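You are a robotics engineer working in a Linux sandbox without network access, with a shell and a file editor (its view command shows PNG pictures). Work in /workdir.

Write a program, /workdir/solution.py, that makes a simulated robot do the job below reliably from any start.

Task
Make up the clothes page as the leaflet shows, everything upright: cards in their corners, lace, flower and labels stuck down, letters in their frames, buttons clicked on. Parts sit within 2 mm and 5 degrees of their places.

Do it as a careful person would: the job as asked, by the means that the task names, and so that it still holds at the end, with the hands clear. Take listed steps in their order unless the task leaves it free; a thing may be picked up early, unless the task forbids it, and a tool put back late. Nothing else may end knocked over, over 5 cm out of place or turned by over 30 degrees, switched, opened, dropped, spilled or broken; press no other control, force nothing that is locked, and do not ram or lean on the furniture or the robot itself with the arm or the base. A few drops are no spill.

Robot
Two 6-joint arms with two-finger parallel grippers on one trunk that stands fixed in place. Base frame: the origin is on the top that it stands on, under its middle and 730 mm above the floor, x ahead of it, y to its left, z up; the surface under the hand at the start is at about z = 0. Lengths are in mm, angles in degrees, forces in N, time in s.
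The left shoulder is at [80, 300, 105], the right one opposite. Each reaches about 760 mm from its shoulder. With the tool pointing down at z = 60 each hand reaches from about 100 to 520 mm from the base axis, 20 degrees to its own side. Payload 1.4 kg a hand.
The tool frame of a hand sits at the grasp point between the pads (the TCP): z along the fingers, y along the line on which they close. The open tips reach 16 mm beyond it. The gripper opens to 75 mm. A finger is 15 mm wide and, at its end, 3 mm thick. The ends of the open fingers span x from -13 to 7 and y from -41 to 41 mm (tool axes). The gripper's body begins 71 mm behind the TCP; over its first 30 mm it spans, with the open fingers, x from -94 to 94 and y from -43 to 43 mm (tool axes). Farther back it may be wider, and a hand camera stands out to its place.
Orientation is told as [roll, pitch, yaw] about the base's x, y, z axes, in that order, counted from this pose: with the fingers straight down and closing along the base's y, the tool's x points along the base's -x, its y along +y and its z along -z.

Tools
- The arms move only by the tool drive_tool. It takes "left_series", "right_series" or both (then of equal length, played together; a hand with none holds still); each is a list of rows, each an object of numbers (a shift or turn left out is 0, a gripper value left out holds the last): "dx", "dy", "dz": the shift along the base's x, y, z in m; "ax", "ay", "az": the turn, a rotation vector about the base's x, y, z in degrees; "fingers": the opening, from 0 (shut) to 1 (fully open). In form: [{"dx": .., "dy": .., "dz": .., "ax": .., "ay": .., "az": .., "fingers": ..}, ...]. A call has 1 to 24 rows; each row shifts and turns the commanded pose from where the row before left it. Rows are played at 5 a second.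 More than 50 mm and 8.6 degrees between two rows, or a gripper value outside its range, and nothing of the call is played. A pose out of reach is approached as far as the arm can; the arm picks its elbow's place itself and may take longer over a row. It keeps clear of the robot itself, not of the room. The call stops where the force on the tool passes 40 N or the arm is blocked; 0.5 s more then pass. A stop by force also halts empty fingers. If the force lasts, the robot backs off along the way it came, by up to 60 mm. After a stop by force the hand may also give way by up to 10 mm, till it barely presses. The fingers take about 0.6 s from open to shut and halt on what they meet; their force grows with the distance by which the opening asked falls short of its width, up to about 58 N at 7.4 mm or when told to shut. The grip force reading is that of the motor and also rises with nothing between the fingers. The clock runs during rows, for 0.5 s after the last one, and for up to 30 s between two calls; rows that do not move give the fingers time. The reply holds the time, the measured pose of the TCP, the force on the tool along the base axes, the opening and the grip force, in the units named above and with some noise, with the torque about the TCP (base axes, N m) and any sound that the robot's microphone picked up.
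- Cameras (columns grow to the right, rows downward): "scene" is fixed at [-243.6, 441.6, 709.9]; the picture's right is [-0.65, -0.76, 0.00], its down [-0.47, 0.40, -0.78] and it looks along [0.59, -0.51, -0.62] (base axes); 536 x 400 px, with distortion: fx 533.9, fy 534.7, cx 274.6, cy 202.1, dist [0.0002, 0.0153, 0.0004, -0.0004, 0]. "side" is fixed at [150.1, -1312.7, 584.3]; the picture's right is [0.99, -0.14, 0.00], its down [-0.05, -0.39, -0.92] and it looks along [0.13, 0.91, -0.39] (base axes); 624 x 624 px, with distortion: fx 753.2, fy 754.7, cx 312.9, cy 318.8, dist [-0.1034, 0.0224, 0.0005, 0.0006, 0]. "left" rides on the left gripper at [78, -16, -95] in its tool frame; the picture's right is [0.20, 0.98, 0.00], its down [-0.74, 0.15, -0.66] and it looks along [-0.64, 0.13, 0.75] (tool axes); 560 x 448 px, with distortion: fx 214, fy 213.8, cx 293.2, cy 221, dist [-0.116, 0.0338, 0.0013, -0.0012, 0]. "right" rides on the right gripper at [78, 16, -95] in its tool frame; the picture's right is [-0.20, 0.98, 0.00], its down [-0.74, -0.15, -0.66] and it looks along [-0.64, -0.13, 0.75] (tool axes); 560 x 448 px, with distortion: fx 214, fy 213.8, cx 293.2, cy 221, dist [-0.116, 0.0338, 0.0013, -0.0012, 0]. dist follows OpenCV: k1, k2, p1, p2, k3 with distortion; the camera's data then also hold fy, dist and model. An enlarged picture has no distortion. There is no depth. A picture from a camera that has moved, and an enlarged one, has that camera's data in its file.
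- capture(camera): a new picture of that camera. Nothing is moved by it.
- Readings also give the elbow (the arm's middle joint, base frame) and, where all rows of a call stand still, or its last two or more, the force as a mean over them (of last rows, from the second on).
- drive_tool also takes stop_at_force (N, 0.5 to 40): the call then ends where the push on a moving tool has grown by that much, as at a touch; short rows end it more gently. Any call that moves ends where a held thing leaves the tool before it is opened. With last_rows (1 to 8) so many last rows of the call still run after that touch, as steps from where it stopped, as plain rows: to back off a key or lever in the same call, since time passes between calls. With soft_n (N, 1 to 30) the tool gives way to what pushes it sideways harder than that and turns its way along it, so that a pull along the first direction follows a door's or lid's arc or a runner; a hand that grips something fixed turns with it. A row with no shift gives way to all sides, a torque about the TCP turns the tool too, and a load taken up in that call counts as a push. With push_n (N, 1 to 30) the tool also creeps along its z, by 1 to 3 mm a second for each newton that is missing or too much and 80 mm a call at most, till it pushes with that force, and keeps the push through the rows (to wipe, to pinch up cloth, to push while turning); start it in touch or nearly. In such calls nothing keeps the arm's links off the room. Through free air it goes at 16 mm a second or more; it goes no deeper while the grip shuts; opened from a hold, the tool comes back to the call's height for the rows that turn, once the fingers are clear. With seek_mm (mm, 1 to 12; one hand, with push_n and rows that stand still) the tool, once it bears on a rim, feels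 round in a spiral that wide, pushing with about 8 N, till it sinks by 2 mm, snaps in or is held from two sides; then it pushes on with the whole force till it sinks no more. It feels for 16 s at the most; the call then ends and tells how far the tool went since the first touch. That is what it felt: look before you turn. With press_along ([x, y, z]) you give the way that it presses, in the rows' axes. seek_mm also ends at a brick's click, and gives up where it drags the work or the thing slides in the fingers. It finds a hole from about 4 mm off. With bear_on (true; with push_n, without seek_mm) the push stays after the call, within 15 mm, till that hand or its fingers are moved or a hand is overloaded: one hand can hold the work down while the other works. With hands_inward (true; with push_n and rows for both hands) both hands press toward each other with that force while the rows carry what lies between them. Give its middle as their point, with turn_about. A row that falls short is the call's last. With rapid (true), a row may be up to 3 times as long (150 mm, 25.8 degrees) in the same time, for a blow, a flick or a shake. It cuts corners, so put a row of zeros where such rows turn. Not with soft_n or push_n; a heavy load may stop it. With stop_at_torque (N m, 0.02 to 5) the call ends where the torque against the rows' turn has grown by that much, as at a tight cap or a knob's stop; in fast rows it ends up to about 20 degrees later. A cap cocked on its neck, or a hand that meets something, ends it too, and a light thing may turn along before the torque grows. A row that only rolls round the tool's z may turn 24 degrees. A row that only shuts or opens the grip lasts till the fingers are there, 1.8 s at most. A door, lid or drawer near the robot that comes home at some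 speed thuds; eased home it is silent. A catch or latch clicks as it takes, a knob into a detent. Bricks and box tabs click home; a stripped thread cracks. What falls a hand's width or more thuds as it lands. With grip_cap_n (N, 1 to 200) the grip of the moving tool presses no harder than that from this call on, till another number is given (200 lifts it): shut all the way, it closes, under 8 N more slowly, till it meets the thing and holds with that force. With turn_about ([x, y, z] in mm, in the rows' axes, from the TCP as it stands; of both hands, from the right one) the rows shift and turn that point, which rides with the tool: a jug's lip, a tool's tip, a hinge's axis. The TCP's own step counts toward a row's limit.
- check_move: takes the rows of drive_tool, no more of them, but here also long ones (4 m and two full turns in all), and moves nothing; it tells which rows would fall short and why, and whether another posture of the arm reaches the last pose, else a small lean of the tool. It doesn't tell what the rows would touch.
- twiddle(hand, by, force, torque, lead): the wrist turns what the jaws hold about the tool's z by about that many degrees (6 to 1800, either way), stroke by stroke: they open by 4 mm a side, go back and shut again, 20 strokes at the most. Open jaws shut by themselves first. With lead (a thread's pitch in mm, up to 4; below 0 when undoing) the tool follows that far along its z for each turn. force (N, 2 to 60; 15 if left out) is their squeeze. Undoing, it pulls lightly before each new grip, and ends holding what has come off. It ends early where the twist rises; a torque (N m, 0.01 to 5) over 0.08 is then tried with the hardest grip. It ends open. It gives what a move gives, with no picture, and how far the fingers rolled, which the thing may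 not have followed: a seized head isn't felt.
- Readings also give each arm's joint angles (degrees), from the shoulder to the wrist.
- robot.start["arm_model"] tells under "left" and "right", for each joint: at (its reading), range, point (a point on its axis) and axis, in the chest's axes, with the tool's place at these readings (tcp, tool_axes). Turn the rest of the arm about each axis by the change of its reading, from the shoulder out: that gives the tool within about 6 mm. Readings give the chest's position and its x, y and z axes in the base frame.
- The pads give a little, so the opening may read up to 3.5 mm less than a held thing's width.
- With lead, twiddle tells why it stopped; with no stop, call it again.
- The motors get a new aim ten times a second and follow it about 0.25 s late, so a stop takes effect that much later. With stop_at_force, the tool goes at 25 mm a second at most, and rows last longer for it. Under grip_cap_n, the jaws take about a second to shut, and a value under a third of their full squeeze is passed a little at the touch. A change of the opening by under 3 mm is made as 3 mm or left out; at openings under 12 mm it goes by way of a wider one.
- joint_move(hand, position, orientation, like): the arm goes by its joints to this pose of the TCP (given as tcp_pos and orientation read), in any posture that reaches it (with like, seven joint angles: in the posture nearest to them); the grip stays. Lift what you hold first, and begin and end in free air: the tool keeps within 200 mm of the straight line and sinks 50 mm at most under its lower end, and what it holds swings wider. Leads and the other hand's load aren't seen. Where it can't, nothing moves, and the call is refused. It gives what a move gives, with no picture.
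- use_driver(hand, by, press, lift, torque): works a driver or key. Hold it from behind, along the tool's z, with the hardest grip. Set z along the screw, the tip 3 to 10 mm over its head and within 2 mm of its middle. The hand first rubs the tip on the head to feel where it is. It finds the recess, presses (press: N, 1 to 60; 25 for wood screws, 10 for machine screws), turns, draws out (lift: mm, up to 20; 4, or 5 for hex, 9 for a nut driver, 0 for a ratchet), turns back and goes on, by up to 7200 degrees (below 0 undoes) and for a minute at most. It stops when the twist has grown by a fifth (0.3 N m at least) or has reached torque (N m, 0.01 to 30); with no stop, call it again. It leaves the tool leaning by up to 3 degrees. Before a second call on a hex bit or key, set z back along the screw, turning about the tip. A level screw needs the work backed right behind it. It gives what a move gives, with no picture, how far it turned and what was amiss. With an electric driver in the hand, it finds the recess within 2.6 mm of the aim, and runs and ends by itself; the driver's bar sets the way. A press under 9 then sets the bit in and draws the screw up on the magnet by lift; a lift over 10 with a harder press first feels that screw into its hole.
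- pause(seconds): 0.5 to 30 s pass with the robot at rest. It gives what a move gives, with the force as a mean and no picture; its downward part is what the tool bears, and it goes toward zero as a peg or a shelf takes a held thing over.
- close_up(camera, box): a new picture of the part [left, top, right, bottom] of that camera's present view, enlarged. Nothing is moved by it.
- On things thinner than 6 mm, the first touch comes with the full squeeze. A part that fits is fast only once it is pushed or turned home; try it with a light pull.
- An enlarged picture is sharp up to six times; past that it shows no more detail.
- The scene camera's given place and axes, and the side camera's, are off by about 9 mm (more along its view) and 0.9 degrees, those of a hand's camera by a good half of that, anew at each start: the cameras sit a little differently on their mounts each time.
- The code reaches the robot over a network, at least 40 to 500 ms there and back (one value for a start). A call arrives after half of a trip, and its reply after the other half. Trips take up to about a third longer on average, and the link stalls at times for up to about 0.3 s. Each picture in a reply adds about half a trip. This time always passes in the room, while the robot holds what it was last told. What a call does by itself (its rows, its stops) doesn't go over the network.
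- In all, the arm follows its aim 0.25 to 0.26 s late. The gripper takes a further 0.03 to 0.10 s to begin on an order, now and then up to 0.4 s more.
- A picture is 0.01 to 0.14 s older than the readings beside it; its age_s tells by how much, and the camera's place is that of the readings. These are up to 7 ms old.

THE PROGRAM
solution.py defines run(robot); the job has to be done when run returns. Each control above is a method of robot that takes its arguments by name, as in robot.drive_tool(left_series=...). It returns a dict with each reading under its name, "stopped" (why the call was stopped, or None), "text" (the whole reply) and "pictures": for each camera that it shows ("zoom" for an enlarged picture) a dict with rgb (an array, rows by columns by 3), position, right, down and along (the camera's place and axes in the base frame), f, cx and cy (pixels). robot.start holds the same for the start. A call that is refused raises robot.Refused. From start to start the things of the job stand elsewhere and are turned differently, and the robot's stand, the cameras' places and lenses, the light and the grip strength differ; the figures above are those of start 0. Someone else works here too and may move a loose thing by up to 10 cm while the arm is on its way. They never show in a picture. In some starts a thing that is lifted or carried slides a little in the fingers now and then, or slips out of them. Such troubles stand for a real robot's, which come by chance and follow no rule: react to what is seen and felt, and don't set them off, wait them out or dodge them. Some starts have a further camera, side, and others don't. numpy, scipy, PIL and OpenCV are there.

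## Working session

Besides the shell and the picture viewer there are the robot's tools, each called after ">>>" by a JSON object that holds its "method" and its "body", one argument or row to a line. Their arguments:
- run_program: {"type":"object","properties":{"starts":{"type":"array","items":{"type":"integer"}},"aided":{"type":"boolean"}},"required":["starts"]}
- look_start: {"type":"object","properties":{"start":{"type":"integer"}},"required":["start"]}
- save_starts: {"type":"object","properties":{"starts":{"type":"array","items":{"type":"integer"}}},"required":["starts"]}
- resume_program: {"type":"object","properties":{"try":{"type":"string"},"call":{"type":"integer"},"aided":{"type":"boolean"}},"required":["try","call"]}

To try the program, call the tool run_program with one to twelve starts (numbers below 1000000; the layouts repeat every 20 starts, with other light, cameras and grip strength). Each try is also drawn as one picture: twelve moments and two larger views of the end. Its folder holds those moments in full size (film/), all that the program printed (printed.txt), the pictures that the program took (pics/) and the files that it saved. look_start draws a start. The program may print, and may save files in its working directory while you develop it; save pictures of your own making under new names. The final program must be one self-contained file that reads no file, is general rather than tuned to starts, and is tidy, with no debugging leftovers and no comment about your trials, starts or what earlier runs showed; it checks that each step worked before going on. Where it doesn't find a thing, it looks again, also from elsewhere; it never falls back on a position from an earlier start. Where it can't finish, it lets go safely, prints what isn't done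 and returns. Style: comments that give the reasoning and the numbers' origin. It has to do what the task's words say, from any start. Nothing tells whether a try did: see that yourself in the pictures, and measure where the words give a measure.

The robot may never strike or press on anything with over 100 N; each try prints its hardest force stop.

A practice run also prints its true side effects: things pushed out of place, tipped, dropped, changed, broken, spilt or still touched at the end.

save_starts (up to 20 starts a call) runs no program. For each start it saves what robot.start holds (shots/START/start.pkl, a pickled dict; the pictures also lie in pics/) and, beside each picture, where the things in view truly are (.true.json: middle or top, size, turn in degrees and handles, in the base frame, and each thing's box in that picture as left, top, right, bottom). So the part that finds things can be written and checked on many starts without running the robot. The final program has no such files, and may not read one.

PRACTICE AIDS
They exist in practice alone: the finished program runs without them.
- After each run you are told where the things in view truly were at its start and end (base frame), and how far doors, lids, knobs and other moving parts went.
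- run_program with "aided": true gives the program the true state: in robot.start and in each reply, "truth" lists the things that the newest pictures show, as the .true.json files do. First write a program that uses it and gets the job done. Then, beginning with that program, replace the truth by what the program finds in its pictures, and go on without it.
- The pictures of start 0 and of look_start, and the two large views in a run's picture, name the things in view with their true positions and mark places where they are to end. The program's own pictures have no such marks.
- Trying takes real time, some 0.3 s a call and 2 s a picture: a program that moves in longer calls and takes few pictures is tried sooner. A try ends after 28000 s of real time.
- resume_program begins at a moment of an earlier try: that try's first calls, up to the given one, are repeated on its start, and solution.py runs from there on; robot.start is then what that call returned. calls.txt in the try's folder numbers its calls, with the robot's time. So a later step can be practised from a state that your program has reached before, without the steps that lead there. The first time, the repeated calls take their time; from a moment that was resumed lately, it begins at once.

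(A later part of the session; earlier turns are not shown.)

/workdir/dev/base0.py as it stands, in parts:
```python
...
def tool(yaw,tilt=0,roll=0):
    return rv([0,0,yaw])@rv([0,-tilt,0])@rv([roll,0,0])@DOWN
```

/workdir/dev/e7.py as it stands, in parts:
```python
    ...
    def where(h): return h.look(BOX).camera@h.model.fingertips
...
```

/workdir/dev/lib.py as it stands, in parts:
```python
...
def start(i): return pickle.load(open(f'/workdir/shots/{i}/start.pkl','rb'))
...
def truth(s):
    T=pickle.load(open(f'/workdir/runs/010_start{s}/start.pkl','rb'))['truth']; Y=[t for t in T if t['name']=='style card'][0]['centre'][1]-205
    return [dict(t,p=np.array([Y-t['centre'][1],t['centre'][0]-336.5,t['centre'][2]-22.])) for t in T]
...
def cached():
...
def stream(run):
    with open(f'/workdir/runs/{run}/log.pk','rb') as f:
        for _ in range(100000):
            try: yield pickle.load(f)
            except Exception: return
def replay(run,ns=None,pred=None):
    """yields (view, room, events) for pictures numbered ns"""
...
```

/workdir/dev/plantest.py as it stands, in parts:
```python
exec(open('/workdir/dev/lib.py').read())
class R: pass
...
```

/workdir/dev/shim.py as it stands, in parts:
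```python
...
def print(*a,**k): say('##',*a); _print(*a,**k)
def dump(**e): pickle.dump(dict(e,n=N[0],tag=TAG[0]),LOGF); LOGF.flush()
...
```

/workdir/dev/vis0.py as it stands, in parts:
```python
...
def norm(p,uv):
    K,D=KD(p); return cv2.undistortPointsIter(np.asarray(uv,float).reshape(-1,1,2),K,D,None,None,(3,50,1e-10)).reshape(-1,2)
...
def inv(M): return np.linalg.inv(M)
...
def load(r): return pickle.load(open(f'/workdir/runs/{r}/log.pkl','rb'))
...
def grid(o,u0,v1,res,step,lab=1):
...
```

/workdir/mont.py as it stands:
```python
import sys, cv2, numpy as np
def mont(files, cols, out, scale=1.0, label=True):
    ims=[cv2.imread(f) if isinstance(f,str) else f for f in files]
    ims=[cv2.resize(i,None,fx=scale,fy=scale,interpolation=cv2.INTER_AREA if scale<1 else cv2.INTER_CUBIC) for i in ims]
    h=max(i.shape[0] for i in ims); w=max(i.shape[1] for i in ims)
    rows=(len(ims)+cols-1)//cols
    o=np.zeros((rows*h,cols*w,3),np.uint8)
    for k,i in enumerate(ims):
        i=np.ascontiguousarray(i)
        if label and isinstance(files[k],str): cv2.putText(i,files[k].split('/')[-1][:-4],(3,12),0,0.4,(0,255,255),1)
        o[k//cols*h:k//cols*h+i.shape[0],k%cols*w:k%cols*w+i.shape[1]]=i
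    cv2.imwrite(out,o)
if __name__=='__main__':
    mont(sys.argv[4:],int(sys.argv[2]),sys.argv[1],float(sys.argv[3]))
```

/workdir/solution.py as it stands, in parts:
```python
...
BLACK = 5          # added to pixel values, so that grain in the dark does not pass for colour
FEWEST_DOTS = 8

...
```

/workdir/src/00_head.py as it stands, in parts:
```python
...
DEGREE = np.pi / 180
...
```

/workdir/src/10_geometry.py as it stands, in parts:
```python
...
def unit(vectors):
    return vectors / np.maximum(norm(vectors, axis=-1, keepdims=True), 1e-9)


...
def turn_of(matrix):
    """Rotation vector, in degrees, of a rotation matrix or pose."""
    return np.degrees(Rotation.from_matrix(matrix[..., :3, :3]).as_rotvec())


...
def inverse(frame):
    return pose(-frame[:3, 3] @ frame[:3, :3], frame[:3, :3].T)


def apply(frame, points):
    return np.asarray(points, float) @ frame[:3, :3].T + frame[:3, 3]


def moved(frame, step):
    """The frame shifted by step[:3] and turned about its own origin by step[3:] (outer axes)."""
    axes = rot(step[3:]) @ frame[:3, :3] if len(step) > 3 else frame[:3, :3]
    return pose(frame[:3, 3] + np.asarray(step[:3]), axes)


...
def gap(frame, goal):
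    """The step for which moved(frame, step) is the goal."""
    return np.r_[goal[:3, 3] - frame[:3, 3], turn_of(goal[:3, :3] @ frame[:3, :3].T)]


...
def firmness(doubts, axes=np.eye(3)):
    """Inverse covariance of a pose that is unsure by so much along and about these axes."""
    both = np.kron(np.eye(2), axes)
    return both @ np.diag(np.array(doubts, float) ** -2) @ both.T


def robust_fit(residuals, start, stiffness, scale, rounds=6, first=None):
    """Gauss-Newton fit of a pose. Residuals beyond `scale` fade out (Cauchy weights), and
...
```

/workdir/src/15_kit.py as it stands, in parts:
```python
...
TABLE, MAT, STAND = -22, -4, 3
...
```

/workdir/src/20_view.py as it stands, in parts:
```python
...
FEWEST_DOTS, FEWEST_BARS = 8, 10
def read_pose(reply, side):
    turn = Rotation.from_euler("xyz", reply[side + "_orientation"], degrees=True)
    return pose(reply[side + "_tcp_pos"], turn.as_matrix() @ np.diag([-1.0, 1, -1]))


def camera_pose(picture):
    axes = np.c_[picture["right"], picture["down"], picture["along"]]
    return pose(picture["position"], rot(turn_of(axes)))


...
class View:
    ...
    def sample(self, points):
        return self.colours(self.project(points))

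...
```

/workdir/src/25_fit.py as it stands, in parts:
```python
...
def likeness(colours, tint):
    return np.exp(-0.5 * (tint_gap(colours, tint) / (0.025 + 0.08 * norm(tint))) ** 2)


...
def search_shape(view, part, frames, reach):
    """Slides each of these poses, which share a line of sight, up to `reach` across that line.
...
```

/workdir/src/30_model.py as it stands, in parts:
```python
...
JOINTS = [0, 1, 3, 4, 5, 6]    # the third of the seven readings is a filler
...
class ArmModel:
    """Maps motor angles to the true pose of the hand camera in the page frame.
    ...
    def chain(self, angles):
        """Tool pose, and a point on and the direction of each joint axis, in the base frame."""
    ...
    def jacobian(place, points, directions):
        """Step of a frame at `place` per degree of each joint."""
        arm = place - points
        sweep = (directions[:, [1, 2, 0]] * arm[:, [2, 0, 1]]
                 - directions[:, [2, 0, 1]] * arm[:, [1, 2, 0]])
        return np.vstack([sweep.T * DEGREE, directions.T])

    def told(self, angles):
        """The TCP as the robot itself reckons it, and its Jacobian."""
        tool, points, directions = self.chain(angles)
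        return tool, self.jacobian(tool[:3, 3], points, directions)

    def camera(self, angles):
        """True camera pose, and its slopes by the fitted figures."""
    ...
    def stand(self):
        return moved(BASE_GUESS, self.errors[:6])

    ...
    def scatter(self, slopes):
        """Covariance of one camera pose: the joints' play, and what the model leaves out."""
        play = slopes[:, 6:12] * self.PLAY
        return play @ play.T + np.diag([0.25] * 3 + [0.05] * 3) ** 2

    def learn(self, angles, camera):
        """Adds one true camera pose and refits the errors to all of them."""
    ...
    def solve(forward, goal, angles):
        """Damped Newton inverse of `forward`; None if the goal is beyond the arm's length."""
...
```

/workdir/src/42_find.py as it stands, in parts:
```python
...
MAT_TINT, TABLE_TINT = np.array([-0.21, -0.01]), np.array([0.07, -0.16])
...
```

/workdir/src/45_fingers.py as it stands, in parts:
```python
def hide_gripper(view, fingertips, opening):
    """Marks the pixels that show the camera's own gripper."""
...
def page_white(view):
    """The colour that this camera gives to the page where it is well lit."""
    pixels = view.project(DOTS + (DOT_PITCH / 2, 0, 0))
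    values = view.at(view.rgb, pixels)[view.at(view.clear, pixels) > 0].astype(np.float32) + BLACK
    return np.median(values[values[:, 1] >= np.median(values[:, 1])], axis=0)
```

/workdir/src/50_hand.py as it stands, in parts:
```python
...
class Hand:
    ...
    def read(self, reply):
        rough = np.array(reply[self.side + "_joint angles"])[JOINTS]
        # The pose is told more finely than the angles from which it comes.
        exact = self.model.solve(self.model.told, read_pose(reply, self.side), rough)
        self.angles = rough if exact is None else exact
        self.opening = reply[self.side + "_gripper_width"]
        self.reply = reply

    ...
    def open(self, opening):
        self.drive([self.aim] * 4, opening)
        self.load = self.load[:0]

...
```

View /workdir/v/a.png

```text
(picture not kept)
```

```bash
cd /workdir
cat > src/22_grid.py <<'E'


def fit_grid(view, stiffness):
    """Corrects a camera pose by the faint grid on the mat; gives the number of its bars that agree."""
    guess = view.camera
    near = (norm(GRID[:, 0] - guess[:3, 3], axis=1) < 2.2 * guess[2, 3]) & view.sample(GRID[:, 0])[1]
    middles, along, across = GRID[near].transpose(1, 0, 2)
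    agreeing = np.zeros(0, bool)
    for reach, scale in ((9, 1.0), (1.5, 0.15))[:2 * near.any()]:
        offsets = np.arange(-reach - 3, reach + 3.1, 0.25)
        colours, seen = view.sample(middles[:, None] + offsets[:, None] * across[:, None]
                                    + np.arange(-10, 10.1, 0.5)[:, None, None, None] * along[:, None])
        bare = (seen & (likeness(gaussian_filter1d(colours, 3, axis=0), MAT_TINT) > 0.02)).all(axis=0)
        light = colours.mean(axis=(0, 3))
        dip = gaussian_filter1d(light, 4.5) - gaussian_filter1d(light, 1.5)
        dip *= maximum_filter1d(~bare, 17) == 0
        rows, index = np.arange(len(dip)), 12 + dip[:, 12:-12].argmax(axis=1)
        before, peak, after = (dip[rows, index + k] for k in (-1, 0, 1))
        good = (peak > 0.004) & (peak >= np.maximum(before, after)) & (np.minimum(before, after) > 0)
        found = offsets[index] + 0.125 * (before - after) / np.minimum(before - 2 * peak + after, -1e-9)
        if good.sum() < FEWEST_BARS:
            break
        sights = apply(inverse(view.camera), (middles + found[:, None] * across)[good])

        def residuals(camera):
            rays = sights @ camera[:3, :3].T
            spots = camera[:3, 3] + rays * (MAT - camera[2, 3]) / rays[:, 2:]
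            return ((spots - middles[good]) * across[good]).sum(axis=1)
        shift = [-np.median(found[good & (way != 0)]) if (good & (way != 0)).any() else 0 for way in across.T]
        view.camera = robust_fit(residuals, guess, stiffness, scale, rounds=10, first=moved(view.camera, shift))
        agreeing = (abs(residuals(view.camera)) < 0.35) & (reach < 2)
        view.debug = middles[good], across[good], residuals(view.camera), peak[good], sights
    if agreeing.sum() < max(FEWEST_BARS, 0.6 * len(agreeing)):
        view.camera = guess
        return 0
    return int(agreeing.sum())
E
cat >> src/15_kit.py <<'E'

# The mat's 25 mm grid, as bars between its crossings: middle, way along, way across.
GRID_X = np.arange(-375, 376, 25) + 0.1
GRID_Y = np.arange(-129, 172, 25) - 0.17
GRID = np.array([((x, y + 12.5, MAT), (0, 1, 0), (1, 0, 0)) for x in GRID_X for y in GRID_Y[:-1]]
                + [((x + 12.5, y, MAT), (1, 0, 0), (0, 1, 0)) for x in GRID_X[:-1] for y in GRID_Y])
GRID = GRID[abs(GRID[:, 0]).max(axis=1) > 115]
E
sed -i 's/^FEWEST_DOTS = 8/FEWEST_DOTS, FEWEST_BARS = 8, 10/' src/20_view.py
cat > /tmp/g.py <<'E'
exec(open('/workdir/dev/lib.py').read())
D=[]
def one(run,v):
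    c=v.camera; t=time.time(); n=fit_grid(v,firmness([5,5,3,.7,.7,1]))
    D.append(dict(run=run,tag=v.e['tag'],side=v.e['side'],q=v.e['q'],aim=v.e['aim'],n=n,dots=v.dots,old=c,cam=v.camera,dbg=getattr(v,'debug',None),f=v.focal[0],t=time.time()-t))
for s,V,T in cached():
    for v in V:
        if v.e['tag'][0]=='cal': hide_gripper(v,v.tips,v.e['w'])
        one(f'010_start{s}',v)
for run in ('011_start5','011_start0'):
    for v,room,ev in replay(run,range(1300)):
        if v.n<47: v.white=page_white(v)
        one(run,v)
pickle.dump(D,open('/tmp/grid.pkl','wb'))
import collections; R=collections.defaultdict(list)
for d in D: R[d['run'][:3],d['tag'][0] if d['run']<'011' else int(d['f']//300)].append(d['n'])
for k,a in R.items(): print(k,len(a),np.mean(np.array(a)>0).round(2),np.median(a))
print(np.mean([d['t'] for d in D]))
E
timeout 560 python /tmp/g.py
```

```text
('010', 'cal') 175 0.76 37.0
('010', 'tips') 18 0.0 0.0
('010', 'survey') 108 0.97 52.5
('010', 'far') 144 0.71 13.0
('010', 'near') 144 0.5 5.0
('010', 'buttons') 36 0.5 10.0
('010', 'leaf') 9 0.78 11.0
('011', 1) 391 0.71 15.0
('011', 3) 107 0.15 0.0
('011', 0) 507 0.99 50.0
('011', 2) 29 0.93 18.0
('011', 4) 15 0.47 0.0
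0.07106873313373423
```

```bash
cd /workdir && cat > /tmp/h.py <<'E'
exec(open('/workdir/dev/lib.py').read())
D=pickle.load(open('/tmp/grid.pkl','rb')); nx=len(GRID_X); n=nx+len(GRID_Y); H=np.eye(n)*100; g=np.zeros(n)
for d in D:
    if d['n']<20: continue
    mid,ac,res,peak,s=d['dbg']; ok=abs(res)<.7; mid,ac,res,s=mid[ok],ac[ok],res[ok],s[ok]
    def f(c):
        r=s@c[:3,:3].T; return ((c[:3,3]+r*(MAT-c[2,3])/r[:,2:]-mid)*ac).sum(1)
    J=np.array([f(moved(d['cam'],e*.01))-res for e in np.eye(6)]).T
    P=np.eye(len(res))-J@np.linalg.pinv(J)
    k=np.where(ac[:,0]==1,np.round((mid[:,0]-GRID_X[0])/25),nx+np.round((mid[:,1]-GRID_Y[0])/25)).astype(int)
    A=np.eye(n)[k]; w=100 if d['f']>300 else 30; H+=w*A.T@P@A; g+=w*A.T@P@res
o=np.linalg.solve(H,g); print(o[:nx]+GRID_X-np.arange(-375,376,25)); print(o[nx:]+GRID_Y-np.arange(-129,172,25))
E
timeout 200 python /tmp/h.py
```

```text
[ 0.14  0.28  0.34 -0.2  -0.09  0.7   0.15  0.18  0.3   0.37 -0.24 -0.01 -0.02  0.18  0.24  0.4  -0.18 -0.13  0.08  0.08  0.21  0.33 -0.26 -0.09 -0.07  0.17  0.2   0.35
 -0.18 -0.15 -0.  ]
[ 0.03 -0.21 -0.05 -0.26 -0.06 -0.31 -0.15 -0.01 -0.22 -0.41 -0.23 -0.06 -0.27]
```

```bash
cd /workdir && python - <<'E'
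p='src/15_kit.py'; s=open(p).read()
s=s.replace('''# The mat's 25 mm grid, as bars between its crossings: middle, way along, way across.
GRID_X = np.arange(-375, 376, 25) + 0.1
GRID_Y = np.arange(-129, 172, 25) - 0.17
''','''# The mat's 25 mm grid, which is printed a little unevenly, as bars between its crossings:
# middle, way along, way across.
GRID_X = np.arange(-375, 376, 25) + np.resize([0.13, 0.25, 0.37, -0.23, -0.11, 0.01], 31)
GRID_Y = np.arange(-129, 172, 25) - np.array([-3, 20, 6, 28, 9, 32, 16, 0, 23, 41, 26, 6, 25]) / 100
''')
open(p,'w').write(s)
E
timeout 560 python /tmp/g.py | tail -1; cat > /tmp/h.py <<'E'
exec(open('/workdir/dev/lib.py').read())
D=pickle.load(open('/tmp/grid.pkl','rb'))
for lo,hi in((10,16),(16,30),(30,200)):
  for z in (0,1):
    a=np.array([gap(d['old'],d['cam']) for d in D if d['dots']>60 and lo<=d['n']<hi and (d['f']>300)==z])
    if len(a)>3: print(lo,z,len(a),np.median(a,0),a.std(0))
for run in sorted({d['run'] for d in D}):
  for side in('left','right'):
    a=np.array([gap(d['old'],d['cam']) for d in D if d['run']==run and d['side']==side and not d['dots'] and d['n']>=20]); print(run,side,len(a),a.mean(0),a.std(0))
E
timeout 100 python /tmp/h.py
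```

```text
0.08084502860469897
10 1 25 [ 0.25 -0.2   0.02  0.04  0.1   0.01] [0.74 0.56 0.54 0.15 0.17 0.14]
16 0 7 [ 0.1   0.61  0.57 -0.18  0.13  0.  ] [0.74 0.22 0.32 0.08 0.18 0.06]
16 1 24 [ 0.14 -0.08 -0.03  0.    0.01  0.01] [0.33 0.26 0.48 0.05 0.17 0.05]
30 0 87 [ 0.35  0.17  0.05 -0.05  0.07  0.02] [0.58 0.62 0.45 0.18 0.13 0.04]
30 1 122 [ 0.13  0.04  0.07 -0.01  0.02  0.  ] [0.21 0.24 0.18 0.07 0.06 0.02]
010_start1 left 9 [-1.27 -0.47  0.02 -0.1  -0.25  0.05] [0.69 0.24 0.83 0.23 0.15 0.13]
010_start1 right 5 [ 0.45 -0.08 -1.16 -0.05  0.43  0.03] [0.55 0.79 0.5  0.04 0.16 0.17]
010_start12 left 12 [-1.08 -0.47 -0.15 -0.   -0.17 -0.02] [1.07 0.39 1.2  0.29 0.15 0.13]
010_start12 right 7 [ 1.01  0.25 -1.47 -0.13  0.52 -0.1 ] [0.9  0.59 1.03 0.21 0.12 0.11]
010_start14 left 11 [-0.95 -0.52 -0.26 -0.02 -0.24  0.06] [1.02 0.3  0.64 0.22 0.13 0.14]
010_start14 right 5 [ 0.52 -0.14 -0.26 -0.12  0.33 -0.01] [0.68 0.52 0.26 0.09 0.06 0.14]
010_start16 left 11 [-0.75 -0.32 -1.07 -0.15 -0.45  0.08] [0.82 0.33 0.75 0.21 0.16 0.1 ]
010_start16 right 5 [ 0.57  0.01 -0.69 -0.17  0.39  0.01] [0.57 0.45 0.34 0.09 0.11 0.13]
010_start18 left 9 [-1.33 -0.07  0.08 -0.11 -0.29  0.09] [0.85 0.45 0.86 0.24 0.12 0.1 ]
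010_start18 right 5 [ 0.87 -0.19 -0.69  0.03  0.38 -0.03] [0.97 0.2  0.45 0.07 0.05 0.12]
010_start2 left 8 [ 0.18 -0.68 -1.52  0.12 -0.16  0.01] [0.78 0.43 0.91 0.27 0.35 0.11]
010_start2 right 5 [ 0.92  0.2   0.03 -0.08  0.3  -0.03] [0.66 0.15 0.35 0.12 0.07 0.13]
010_start6 left 8 [-1.26 -0.05 -0.9  -0.36 -0.32  0.1 ] [0.88 0.71 0.85 0.18 0.32 0.1 ]
010_start6 right 5 [ 0.69  0.2  -0.61 -0.02  0.39  0.01] [0.54 0.52 0.18 0.06 0.07 0.14]
010_start7 left 8 [-0.92 -0.61 -0.74  0.09 -0.32  0.07] [0.91 0.45 1.05 0.26 0.1  0.12]
010_start7 right 4 [ 0.48 -0.35 -0.89 -0.11  0.52 -0.03] [0.83 1.04 0.64 0.29 0.11 0.11]
010_start9 left 9 [-0.59 -0.42  0.24  0.   -0.07  0.04] [0.95 0.49 0.73 0.23 0.11 0.13]
010_start9 right 7 [ 0.43  0.27 -0.85 -0.07  0.36 -0.06] [0.82 0.58 0.81 0.17 0.1  0.11]
011_start0 left 86 [-1.38  0.14 -1.04 -0.41 -0.66 -0.01] [0.91 0.85 0.95 0.17 0.22 0.14]
011_start0 right 99 [ 0.91 -0.99 -2.83 -0.08  0.97  0.03] [1.36 0.91 1.54 0.28 0.74 0.16]
011_start5 left 66 [-0.3  -0.25 -1.27 -0.31 -0.47 -0.03] [1.04 0.94 1.23 0.34 0.41 0.16]
011_start5 right 67 [-0.19 -0.07 -3.19 -0.34  0.97  0.08] [1.4  0.84 1.81 0.27 0.37 0.16]
```

```bash
cd /workdir && cat > /tmp/h.py <<'E'
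exec(open('/workdir/dev/lib.py').read())
np.set_printoptions(precision=3)
for run in ('011_start5','011_start0'):
    S=pickle.load(open(f'runs/{run}/start.pkl','rb')); E=[e for e in stream(run) if e['kind']=='move' and e['n']<1200]
    for s in('left','right'):
        m=ArmModel(S,s); a=[]; b=[]
        for e in E:
            if e['side']==s:
                r=e['reply']; T=m.told(np.array(r[s+'_joint angles'])[JOINTS])[0]; a.append(gap(T,read_pose(r,s))); b.append(turn_of(inverse(T)@read_pose(r,s)))
        a=np.array(a); print(run,s,len(a),a.mean(0),a.std(0),np.std(b,0))
        T=m.told(np.array(S[s+'_joint angles'])[JOINTS])[0]; c=inverse(T)@camera_pose(S['pictures'][s]); print('  mount',c[:3,3],turn_of(c),m.mount[:3,3],turn_of(m.mount))
print(S['arm_model']['left'],S['left_joint angles'],S['left_tcp_pos'],S['left_orientation'],{k:v for k,v in S['pictures']['left'].items() if k!='rgb'})
print(E[50]['reply'].keys())
E
timeout 100 python /tmp/h.py; ls runs/011_start0/pics | head -5; ls runs/011_start0/pics | wc -l; du -sh runs; df -h . | tail -1
```

```text
011_start5 left 274 [ 0.12   0.003 -0.043  0.002 -0.013  0.004] [0.205 0.226 0.255 0.049 0.047 0.049] [0.049 0.049 0.048]
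  mount [ 77.553 -16.479 -95.032] [-34.434 -27.821  74.868] [ 77.608 -16.766 -95.284] [-34.439 -27.777  74.778]
011_start5 right 468 [ 0.115 -0.004 -0.091  0.001  0.003 -0.007] [0.23  0.231 0.229 0.045 0.053 0.05 ] [0.05  0.048 0.049]
  mount [ 78.29   16.254 -94.742] [-29.553 -36.052  96.902] [ 78.455  16.128 -94.796] [-29.542 -36.055  96.891]
011_start0 left 286 [ 0.098 -0.106  0.061 -0.003  0.003 -0.002] [0.22  0.22  0.261 0.048 0.053 0.05 ] [0.05  0.051 0.05 ]
  mount [ 77.73  -15.377 -95.41 ] [-34.372 -27.969  74.687] [ 77.569 -15.467 -95.455] [-34.376 -27.965  74.686]
011_start0 right 402 [ 0.112 -0.085  0.077  0.006 -0.003  0.002] [0.198 0.233 0.242 0.049 0.05  0.054] [0.05  0.049 0.054]
  mount [ 77.081  15.61  -94.783] [-29.559 -36.214  96.781] [ 77.     15.662 -94.795] [-29.518 -36.253  96.872]
{'at': [0.47, 24.8, 0.0, 76.64, 79.0, 89.6, 0.5], 'range': [[-148.0, 173.0], [-88.0, 118.0], [0.0, 0.0], [2.0, 175.0], [-88.0, 88.0], [2.0, 178.0], [-118.0, 118.0]], 'point': [[60.0, 300.0, -40.9], [80.0, 299.8, 0.0], [80.0, 299.8, 0.0], [190.7, 298.9, 239.7], [442.7, 296.8, 249.9], [481.7, 296.5, 175.6], [441.9, 296.6, 140.6]], 'axis': [[0.0, 0.0, -1.0], [0.0082, 1.0, 0.0], [0.0, 0.0, 0.0], [0.0082, 1.0, 0.0], [0.0082, 1.0, 0.0], [0.9999, -0.0082, -0.0077], [0.0077, 0.0069, 0.9999]], 'slides': [False, False, False, False, False, False, False], 'tcp': [396.9, 295.7, 10.0], 'tool_axes': [[-1.0, -0.0006, 0.0077], [-0.0006, 1.0, -0.0069], [-0.0077, -0.0069, -0.9999]]} [0.5, 24.8, 0.0, 76.6, 79.0, 89.6, 0.5] [396.8, 295.7, 115.0] [-0.4, 0.4, 0.0] {'position': array([319.9, 280.9, 211.1]), 'right': array([-0.203,  0.979, -0.005]), 'down': array([0.743, 0.158, 0.651]), 'along': array([ 0.638,  0.128, -0.759]), 'f': 214.0, 'cx': 293.2, 'cy': 221.0, 'fy': 213.8, 'dist': array([-0.116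,  0.034,  0.001, -0.001,  0.   ]), 'model': 'radial', 'age_s': 0.017}
dict_keys(['stopped', 't', 'left_tcp_pos', 'left_orientation', 'left_force', 'left_moment', 'left_gripper_width', 'left_gripper_force', 'left_joint angles', 'left_elbow', 'right_tcp_pos', 'right_orientation', 'right_force', 'right_moment', 'right_gripper_width', 'right_gripper_force', 'right_joint angles', 'right_elbow', "left joints allow a turn about the tool's z of", 'chest position', 'chest axes', 'truth'])
000_left.json
000_left.png
000_right.json
000_right.png
000_scene.json
1624
2.2G	runs
/dev/vda        252G  3.9G   78G   5% /
```

```bash
cd /workdir && cat > /tmp/h.py <<'E'
exec(open('/workdir/dev/lib.py').read())
D=pickle.load(open('/tmp/grid.pkl','rb'))
def extras(m,q):
    c,sl=m.camera(q); tool,pts,dirs=m.chain(q); J=sl[:,6:12]; st=m.stand(); X={}
    com=pts[3]+1.6*(pts[5]-pts[3]); lev=m.jacobian(com,pts,dirs)[2]
    X['sag2']=J[:,1]*lev[1]; X['sag4']=J[:,2]*lev[2]; X['sag2e']=J[:,1]*m.jacobian(pts[2],pts,dirs)[2,1]
    for j in range(6):
        X[f'sin{j}']=J[:,j]*np.sin(q[j]*DEGREE); X[f'cos{j}']=J[:,j]*np.cos(q[j]*DEGREE)
    for j,(a,b) in enumerate(((1,2),(2,3),(3,5))): X[f'len{j}']=np.r_[st[:3,:3]@unit(pts[b]-pts[a]),0,0,0]*5
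    return c,sl,X
sets=[]
for run in ('011_start5','011_start0'):
    S=pickle.load(open(f'runs/{run}/start.pkl','rb'))
    for s in('left','right'):
        m=ArmModel(S,s); d=[x for x in D if x['run']==run and x['side']==s and (x['dots']>60 or x['n']>=(25 if x['f']>300 else 40))]
        u=[]
        for x in d:
            if all(norm(x['q']-y['q'])>3 for y in u): u.append(x)
        for x in u: x['c']=x['old'] if x['dots']>100 else x['cam']
        u=[x for x in u if x['dots']>100 or x['n']>=25]
        for x in u[:10]: m.learn(x['q'],x['c'])
        m.sightings+=[(x['q'],x['c']) for x in u[10:-2]]
        for x in u[-2:]: m.learn(x['q'],x['c'])
        print(run,s,len(u),m.errors); sets.append((m,[(x,*extras(m,x['q'])) for x in u]))
def fit(keys,show=False):
    tot=0
    for m,U in sets:
        A=[];b=[];R=[]
        for x,c,sl,X in U:
            L=np.linalg.inv(np.linalg.cholesky(m.scatter(sl)+np.diag([.3]*3+[.1]*3)**2*(x['f']<300))); a=np.c_[sl,np.array([X[k] for k in keys]).reshape(-1,6).T]; A.append(L@a); b.append(L@gap(c,x['c'])); R.append((a,gap(c,x['c'])))
        A=np.vstack(A); b=np.concatenate(b); pr=np.r_[m.DOUBT,[3]*len(keys)]**-2.; e0=np.r_[m.errors,np.zeros(len(keys))]; w=np.ones(len(b))
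        for _ in range(3): z=np.linalg.solve((A.T*w)@A+np.diag(pr),(A.T*w)@b-pr*e0); r=b-A@z; w=1/np.maximum(1,abs(r)/2.5)
        tot+=np.mean(w*r**2)/4
        if show: print('  ',np.std([g-a@z for a,g in R],0),(e0+z)[[0,1,2,3,4,5,12,13]],z[20:])
    return tot
keys=[]; print(fit(keys,True))
for _ in range(4):
    r=sorted((fit(keys+[k]),k) for k in sets[0][1][0][3] if k not in keys); print([(round(float(a),2),k) for a,k in r[:5]]); keys.append(r[0][1]); fit(keys,True)
E
timeout 400 python /tmp/h.py
```

```text
011_start5 left 30 [17.17 -5.94 -1.07  0.27  0.33  0.39 -0.07  0.22  0.   -0.39 -2.18  6.06 -0.29 -0.46 -0.99 -4.47 -2.85 -0.09  0.15 -0.13]
011_start5 right 32 [ 24.47 -32.9   -1.07   0.18  -0.17  -0.38   0.3   -0.03  -0.37  -5.97  -0.41  -3.22  -0.31  -0.35  -0.17   1.35   6.5   -0.07   0.09  -0.07]
011_start0 left 44 [-26.96  14.42 -13.07   0.68   0.82   0.79  -0.44   0.55  -0.66   4.79  -2.85   1.46  -0.26  -0.55  -1.64   1.43  -3.33   0.44   0.19   0.16]
011_start0 right 60 [-26.92  12.39  -7.52   0.51  -0.05  -0.39  -0.31   0.23  -0.23   4.38  -1.27  -1.17  -0.24  -0.51  -4.08  -2.18  -3.77   0.08   0.26   0.32]
   [0.68 0.92 0.47 0.16 0.11 0.16] [16.9  -5.87 -0.95  0.25  0.35  0.37 -0.29 -0.44] []
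   [1.03 0.77 0.75 0.15 0.15 0.14] [ 24.98 -33.26  -3.62   0.15  -0.22  -0.39  -0.29  -0.36] []
   [0.7  0.85 0.53 0.11 0.12 0.16] [-26.88  14.29 -12.64   0.68   0.81   0.79  -0.31  -0.52] []
   [1.11 0.81 0.81 0.16 0.15 0.16] [-26.8   12.25  -8.12   0.49  -0.07  -0.4   -0.21  -0.58] []
1.316227751208277
[(1.13, 'len1'), (1.25, 'len2'), (1.25, 'cos2'), (1.26, 'sag2'), (1.26, 'sag2e')]
   [0.62 0.88 0.41 0.15 0.11 0.16] [17.64 -4.82 -0.61  0.36  0.26  0.34 -0.29 -0.47] [-0.26]
   [0.82 0.69 0.56 0.14 0.14 0.14] [ 24.23 -31.41  -3.67   0.29  -0.17  -0.37  -0.27  -0.36] [-0.55]
   [0.62 0.79 0.45 0.1  0.11 0.16] [-25.95  15.45 -12.02   0.82   0.68   0.74  -0.32  -0.57] [-0.31]
   [0.95 0.72 0.56 0.15 0.13 0.16] [-27.41  13.87  -7.59   0.64  -0.02  -0.37  -0.2   -0.54] [-0.48]
[(1.1, 'sin2'), (1.1, 'len2'), (1.11, 'len0'), (1.11, 'cos0'), (1.11, 'sin3')]
   [0.62 0.88 0.41 0.15 0.11 0.16] [17.63 -4.82 -0.6   0.36  0.26  0.34 -0.29 -0.47] [-0.26 -0.03]
   [0.78 0.67 0.45 0.15 0.16 0.14] [ 24.32 -31.3   -3.42   0.34  -0.17  -0.36  -0.26  -0.41] [-0.51 -1.1 ]
   [0.62 0.79 0.42 0.1  0.11 0.16] [-25.99  15.48 -11.98   0.82   0.69   0.74  -0.32  -0.57] [-0.3  -0.17]
   [0.95 0.72 0.54 0.16 0.13 0.16] [-27.42  13.84  -7.46   0.64  -0.01  -0.37  -0.2   -0.52] [-0.46 -0.2 ]
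[(1.07, 'len0'), (1.08, 'len2'), (1.08, 'cos0'), (1.09, 'sin3'), (1.09, 'cos3')]
   [0.65 0.82 0.4  0.15 0.11 0.16] [17.87 -4.81  1.41  0.36  0.26  0.37 -0.29 -0.47] [-0.23 -0.15 -0.21]
   [0.76 0.59 0.44 0.15 0.16 0.14] [ 24.34 -31.12  -0.43   0.35  -0.16  -0.34  -0.26  -0.41] [-0.47 -1.18 -0.33]
   [0.62 0.78 0.42 0.1  0.11 0.16] [-25.93  15.49 -11.63   0.83   0.69   0.74  -0.32  -0.57] [-0.3  -0.19 -0.04]
   [0.95 0.71 0.54 0.17 0.13 0.16] [-27.44  13.87  -7.04   0.64  -0.01  -0.37  -0.19  -0.52] [-0.45 -0.23 -0.05]
[(1.05, 'len2'), (1.06, 'cos0'), (1.06, 'sag2'), (1.06, 'sag2e'), (1.06, 'sin1')]
   [0.64 0.81 0.4  0.15 0.11 0.16] [17.83 -4.83  1.23  0.36  0.27  0.37 -0.28 -0.46] [-0.22 -0.15 -0.21 -0.19]
   [0.75 0.58 0.44 0.15 0.16 0.14] [ 24.34 -31.16  -0.63   0.35  -0.16  -0.34  -0.25  -0.41] [-0.47 -1.17 -0.34 -0.21]
   [0.57 0.73 0.41 0.1  0.11 0.16] [-26.06  15.5  -12.31   0.83   0.68   0.74  -0.31  -0.56] [-0.23 -0.21 -0.01 -0.72]
   [0.94 0.65 0.54 0.16 0.13 0.16] [-27.47  13.95  -7.77   0.65  -0.01  -0.38  -0.18  -0.52] [-0.4  -0.19 -0.06 -1.  ]
```

```bash
cd /workdir && python - <<'E'
s=open('/tmp/h.py').read()
s=s.replace("    return c,sl,X","    K=J@np.linalg.inv(m.told(q)[1])\n    for j in range(3): X[f'sh{j}']=K[:,j]*10; X[f'tl{j}']=K[:,:3]@tool[:3,j]*10\n    return c,sl,X")
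s=s[:s.index("keys=[]; print")]+"""for k in (['sh0','sh1','sh2'],['tl0','tl1','tl2'],['sh0','sh1','sh2','len1'],['len1','len2','sag2','sag4']): print(k,fit(k,True))
"""
s=s.replace("print(run,s,len(u),m.errors); ","")
open('/tmp/h2.py','w').write(s)
E
timeout 400 python /tmp/h2.py; python - <<'E'
import cv2,numpy as np
I=[cv2.imread(f'/workdir/runs/011_start{s}/pics/000_scene.png') for s in (0,5)]
cv2.imwrite('/workdir/v/a.png',np.hstack([cv2.resize(i,(536,400)) for i in I]))
E
```

```text
   [0.68 0.91 0.45 0.15 0.11 0.17] [ 25.75 -33.59   6.55   0.27   0.35   0.62  -0.31  -0.47] [ 2.92  0.83 -0.76]
   [0.8  0.62 0.66 0.15 0.14 0.14] [ 41.73 -84.28 -18.07  -0.47  -0.46  -0.89  -0.28  -0.44] [5.13 1.63 1.49]
   [0.67 0.82 0.44 0.1  0.12 0.16] [-15.56  10.61 -48.31   0.64   0.82   0.87  -0.29  -0.6 ] [0.49 1.18 3.61]
   [1.06 0.79 0.77 0.16 0.14 0.16] [-39.17  23.33 -29.29   0.38  -0.09  -0.33  -0.18  -0.6 ] [-1.16 -1.27  2.13]
['sh0', 'sh1', 'sh2'] 1.2008549040911358
   [0.66 0.92 0.48 0.15 0.11 0.16] [16.99 -5.75 -1.    0.25  0.34  0.37 -0.29 -0.45] [ 0.43 -0.4  -0.14]
   [0.9  0.7  0.66 0.15 0.15 0.14] [ 24.68 -32.63  -3.14   0.19  -0.18  -0.36  -0.35  -0.59] [ 0.15 -0.02  1.63]
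   [0.63 0.81 0.49 0.1  0.12 0.16] [-26.37  15.15 -11.71   0.75   0.71   0.8   -0.35  -0.68] [-0.02  0.02 -1.1 ]
   [0.96 0.73 0.65 0.15 0.14 0.16] [-27.24  13.59  -6.86   0.59  -0.03  -0.43  -0.27  -0.83] [ 0.04  0.01 -2.54]
['tl0', 'tl1', 'tl2'] 1.1930261043590176
   [0.63 0.88 0.39 0.15 0.11 0.16] [ 25.46 -24.27   1.5    0.36   0.27   0.52  -0.3   -0.49] [ 2.04  0.75 -0.22 -0.24]
   [0.79 0.62 0.59 0.14 0.14 0.14] [ 33.85 -66.33 -10.53  -0.19  -0.35  -0.71  -0.28  -0.4 ] [ 3.42  0.9   0.72 -0.29]
   [0.62 0.78 0.41 0.09 0.11 0.16] [-19.07   6.63 -30.95   0.83   0.69   0.85  -0.31  -0.64] [ 0.99  0.7   1.91 -0.27]
   [0.95 0.73 0.53 0.15 0.13 0.16] [-31.96   0.31 -10.17   0.78  -0.    -0.5   -0.22  -0.55] [ 1.52 -0.42  0.24 -0.54]
['sh0', 'sh1', 'sh2', 'len1'] 1.0840490462446344
   [0.61 0.88 0.4  0.15 0.11 0.16] [17.59 -4.88 -0.89  0.35  0.25  0.34 -0.28 -0.47] [-0.23 -0.2  -0.01 -0.01]
   [0.81 0.7  0.55 0.14 0.14 0.14] [ 24.3  -31.33  -4.34   0.3   -0.19  -0.37  -0.3   -0.36] [-0.54 -0.12 -0.01  0.07]
   [0.56 0.76 0.41 0.09 0.1  0.16] [-26.03  15.4  -12.88   0.81   0.65   0.73  -0.29  -0.56] [-0.18 -0.74 -0.03 -0.01]
   [0.95 0.68 0.54 0.15 0.13 0.16] [-27.47  13.88  -8.07   0.65  -0.01  -0.38  -0.16  -0.53] [-0.42 -0.87 -0.01 -0.07]
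['len1', 'len2', 'sag2', 'sag4'] 1.0905123965648025
```

```bash
cd /workdir && ./lg 011_start5 1377 1440 | cut -c1-150; echo; ./lg 011_start0 1636 1700 "watch|id " | cut -c1-150; grep -h -o -i "[^']*\(sound\|click\|thud\|heard\|microph\)[^']*" runs/011_start*/log.txt | sort | uniq -c | head; grep -h text runs/011_start*/log.txt | grep -v "\"\] None" | sed 's/.*\]"//' | sed 's/[0-9]\+/N/g' | cut -c1-170 | sort | uniq -c
```

```text
1379 id button 1 [205.7 -104 1] 8 -> [204.5 -104 1 0 0 -1.9] True dots 0
1379 MOVE button 1 right tilt 0 0 idx 0 3 0 0 slack 6.0 6.0 final
1382 track [2.7 1.2 0 0 0 3.3]
1384 shut 14.6 52.9
1385 track [0.6 0.2 -0.1 -0.4 1.3 0]
1388 watch [6.5 -2.2 35.2 -0.6 1.4 0.1] dots 39
1390 watch [-4.7 -3.8 16.2 0.3 0.3 0] dots 34
1392 watch [-1.5 -1.9 6.6 0 0.4 0.1] dots 27
1394 watch [-0.8 0.8 7.5 0.7 0.3 0] dots 28
1396 watch [-0.2 -0.2 6.4 0.1 0.1 0] dots 26
1398 watch [-0.4 1 7.3 0.4 0.3 0.1] dots 29
1399 lower 11.3 F [-0.66, -0.71, 2.84] at [86.1 45.6 2.3]
1400 text [, 'heard: snap'] None
1400 press 10 F [-0.61, -0.9, 12.87] at [87.2 45.4 0.5]
1401 press 16 F [-0.8, -0.92, 19.6] at [87.6 45.3 0.3]
1402 press 22 F [-0.73, -0.84, 24.56] at [88.6 43 -3.3]
1403 press 28 F [-0.88, -0.79, 29.93] at [89.5 43 -4.7]
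1404 press 33 F [-1.49, -1.44, 35.29] at [89.8 42.8 -4.8]
1405 press -2 F [-0.16, -0.56, 3.2] at [85.4 45.5 0.9]
1407 watch [0.3 -0.1 -1.3 -1.4 0.6 0.6] dots 15
1409 watch [3.6 -1.1 11 -0.1 -1.2 0] dots 0
1411 watch [0.9 -0.2 5.9 0.1 0.1 0.1] dots 0
1413 watch [-0.4 0 5.4 0.1 0.5 0] dots 0
1414 lower 9.4 F [0.33, -0.79, 3.63] at [85.9 45.9 6]
1415 press 10 F [-0.86, -1.17, 13.58] at [86.8 45.6 5.3]
1416 press 16 F [-0.7, -1.26, 20.42] at [87.2 45.4 5.1]
1417 press 22 F [-0.39, -0.77, 25.19] at [88.3 42.9 0.4]
1418 press 28 F [-0.56, -1.42, 30.32] at [88.7 42.9 -0.1]
1419 press 33 F [-1.23, -1.21, 35.23] at [88.8 42.7 -0.2]
1420 press -2 F [0.34, -0.7, 3.25] at [83.9 45.2 5.7]
1422 watch [4.5 -1.6 8.6 -1.2 0.3 0.1] dots 0
1424 watch [1.2 0 12.4 0.1 -0.6 0.2] dots 0
1426 watch [-1.1 0.7 7.2 0.3 0.5 -0.1] dots 0
1428 watch [-0.8 0.5 7.1 0.5 0.4 0] dots 0
1429 lower 11.1 F [-0.92, -1.22, 2.83] at [85 46.6 5.9]
1430 press 10 F [-0.75, -1.42, 13.69] at [85.9 46.3 5.2]
1431 press 16 F [-0.4, -1.36, 20.49] at [85.8 45.8 5]
1432 press 22 F [-0.44, -1.09, 24.59] at [87.4 43.5 0.9]
1433 text [, 'heard: pop', 'stops so far: 1, the hardest at 70 N', 'stopped in row 1 (right hand): the force on the tool passed its limit at 70 N (the
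1434 text [, 'stops so far: 1, the hardest at 70 N'] None
1435 text [, 'stops so far: 1, the hardest at 70 N'] None
1436 text [, 'stops so far: 1, the hardest at 70 N'] None
1437 text [, 'stops so far: 1, the hardest at 70 N'] None
1437 lower 9.7 F [-0.42, -0.32, 3.91] at [204.7 -101.5 -3.2]
1438 text [, 'stops so far: 1, the hardest at 70 N'] None
1439 text [, 'stops so far: 1, the hardest at 70 N'] None
1439 ## button 1: the right arm was stopped: stopped in row 1 (right hand): the force on the tool passed its limit at 70 N (the readings are from afte
1440 text [, 'stops so far: 1, the hardest at 70 N'] None

1636 text [, 'stops so far: 1, the hardest at 40 N'] None
1638 MOVE button 1 right tilt 0 0 idx 0 3 0 0 slack 6.0 6.0 final
1639 text [, 'stops so far: 1, the hardest at 40 N'] None
1640 text [, 'stops so far: 1, the hardest at 40 N'] None
1641 track [0 0.1 0 0 0 -1.8]
1642 text [, 'stops so far: 1, the hardest at 40 N'] None
1643 text [, 'stops so far: 1, the hardest at 40 N'] None
1643 shut 14.8 51.8
1644 track [0.1 0.2 0 -1.1 0.7 0]
1645 text [, 'stops so far: 1, the hardest at 40 N'] None
1646 text [, 'stops so far: 1, the hardest at 40 N'] None
1648 text [, 'stops so far: 1, the hardest at 40 N'] None
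1649 track [-1.9 1 -0.1 0 0 0]
1649 track [3.9 0 0.7 -0.2 33 0.6]
1650 text [, 'stops so far: 1, the hardest at 40 N'] None
1651 text [, 'stops so far: 1, the hardest at 40 N'] None
1652 text [, 'stops so far: 1, the hardest at 40 N'] None
1653 text [, 'stops so far: 1, the hardest at 40 N'] None
1653 lower 8.8 F [-0.33, -0.23, 1.2] at [291.6 -40.3 -2.9]
1654 text [, 'stops so far: 1, the hardest at 40 N'] None
1655 text [, 'stops so far: 1, the hardest at 40 N'] None
1655 ## button 1: the right arm does not reach
1656 text [, 'stops so far: 1, the hardest at 40 N'] None
1658 MOVE button 1 right tilt 0 0 idx 0 1 0 0 slack 6.0 6.0 final
1659 text [, 'stops so far: 1, the hardest at 40 N'] None
1660 text [, 'stops so far: 1, the hardest at 40 N'] None
1661 track [0.6 -1 0 0 0 -2.4]
1662 text [, 'stops so far: 1, the hardest at 40 N'] None
1663 text [, 'stops so far: 1, the hardest at 40 N'] None
1663 shut 14.8 52.2
1664 track [0 -0.1 -0.1 0.1 -2.3 0]
1665 text [, 'stops so far: 1, the hardest at 40 N'] None
1666 text [, 'stops so far: 1, the hardest at 40 N'] None
1668 text [, 'stops so far: 1, the hardest at 40 N'] None
1670 text [, 'stops so far: 1, the hardest at 40 N'] None
1672 text [, 'stops so far: 1, the hardest at 40 N'] None
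1674 text [, 'stops so far: 1, the hardest at 40 N'] None
1676 text [, 'stops so far: 1, the hardest at 40 N'] None
1678 text [, 'stops so far: 1, the hardest at 40 N'] None
1680 text [, 'stops so far: 1, the hardest at 40 N'] None
1680 lower 9.9 F [-1.11, -0.02, 2.9] at [86.1 45.5 1.8]
1681 text [, 'stops so far: 1, the hardest at 40 N'] None
1681 press 10 F [-1.01, -0.01, 11.57] at [85.2 45.1 -0.4]
1682 text [, 'heard: snap', 'stops so far: 1, the hardest at 40 N'] None
1682 press 16 F [-0.96, 0.91, 16.28] at [84.6 45.1 -2.2]
1683 text [, 'stops so far: 1, the hardest at 40 N'] None
1683 press 22 F [-0.09, 1.05, 22.41] at [84.4 45 -3.1]
1684 text [, 'stops so far: 1, the hardest at 40 N'] None
1684 press 28 F [-1.35, 0.77, 25.9] at [85 43.5 -6.4]
1685 text [, 'stops so far: 1, the hardest at 40 N'] None
1685 press 33 F [-1.09, 0.22, 29.53] at [84.8 42.6 -9.2]
1686 text [, 'stops so far: 1, the hardest at 40 N'] None
1686 press -2 F [-0.07, 0.89, 3.82] at [85.2 46.1 1.1]
1687 text [, 'stops so far: 1, the hardest at 40 N'] None
1689 text [, 'stops so far: 1, the hardest at 40 N'] None
1691 text [, 'stops so far: 1, the hardest at 40 N'] None
1693 text [, 'stops so far: 1, the hardest at 40 N'] None
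1695 text [, 'stops so far: 1, the hardest at 40 N'] None
1697 text [, 'stops so far: 1, the hardest at 40 N'] None
1699 text [, 'stops so far: 1, the hardest at 40 N'] None
      2 heard: pop
      4 heard: snap
      1 , 'heard: pop', 'stops so far: N, the hardest at N N', 'stopped in row N (right hand): the force on the tool passed its limit at N N (the readings are from after the stop
      1 , 'heard: pop', 'stops so far: N, the hardest at N N'] None
      3 , 'heard: snap', 'stops so far: N, the hardest at N N'] None
      1 , 'heard: snap'] None
      1 , 'stopped in row N (right hand): the held thing left the tool; the commanded pose is now the measured one'] stopped in row N (right hand): the held thing left the tool; 
     13 , 'stops so far: N, the hardest at N N', 'stopped in row N (right hand): the force on the tool passed its limit at N N (the readings are from after the stop); the command
    637 , 'stops so far: N, the hardest at N N'] None
```

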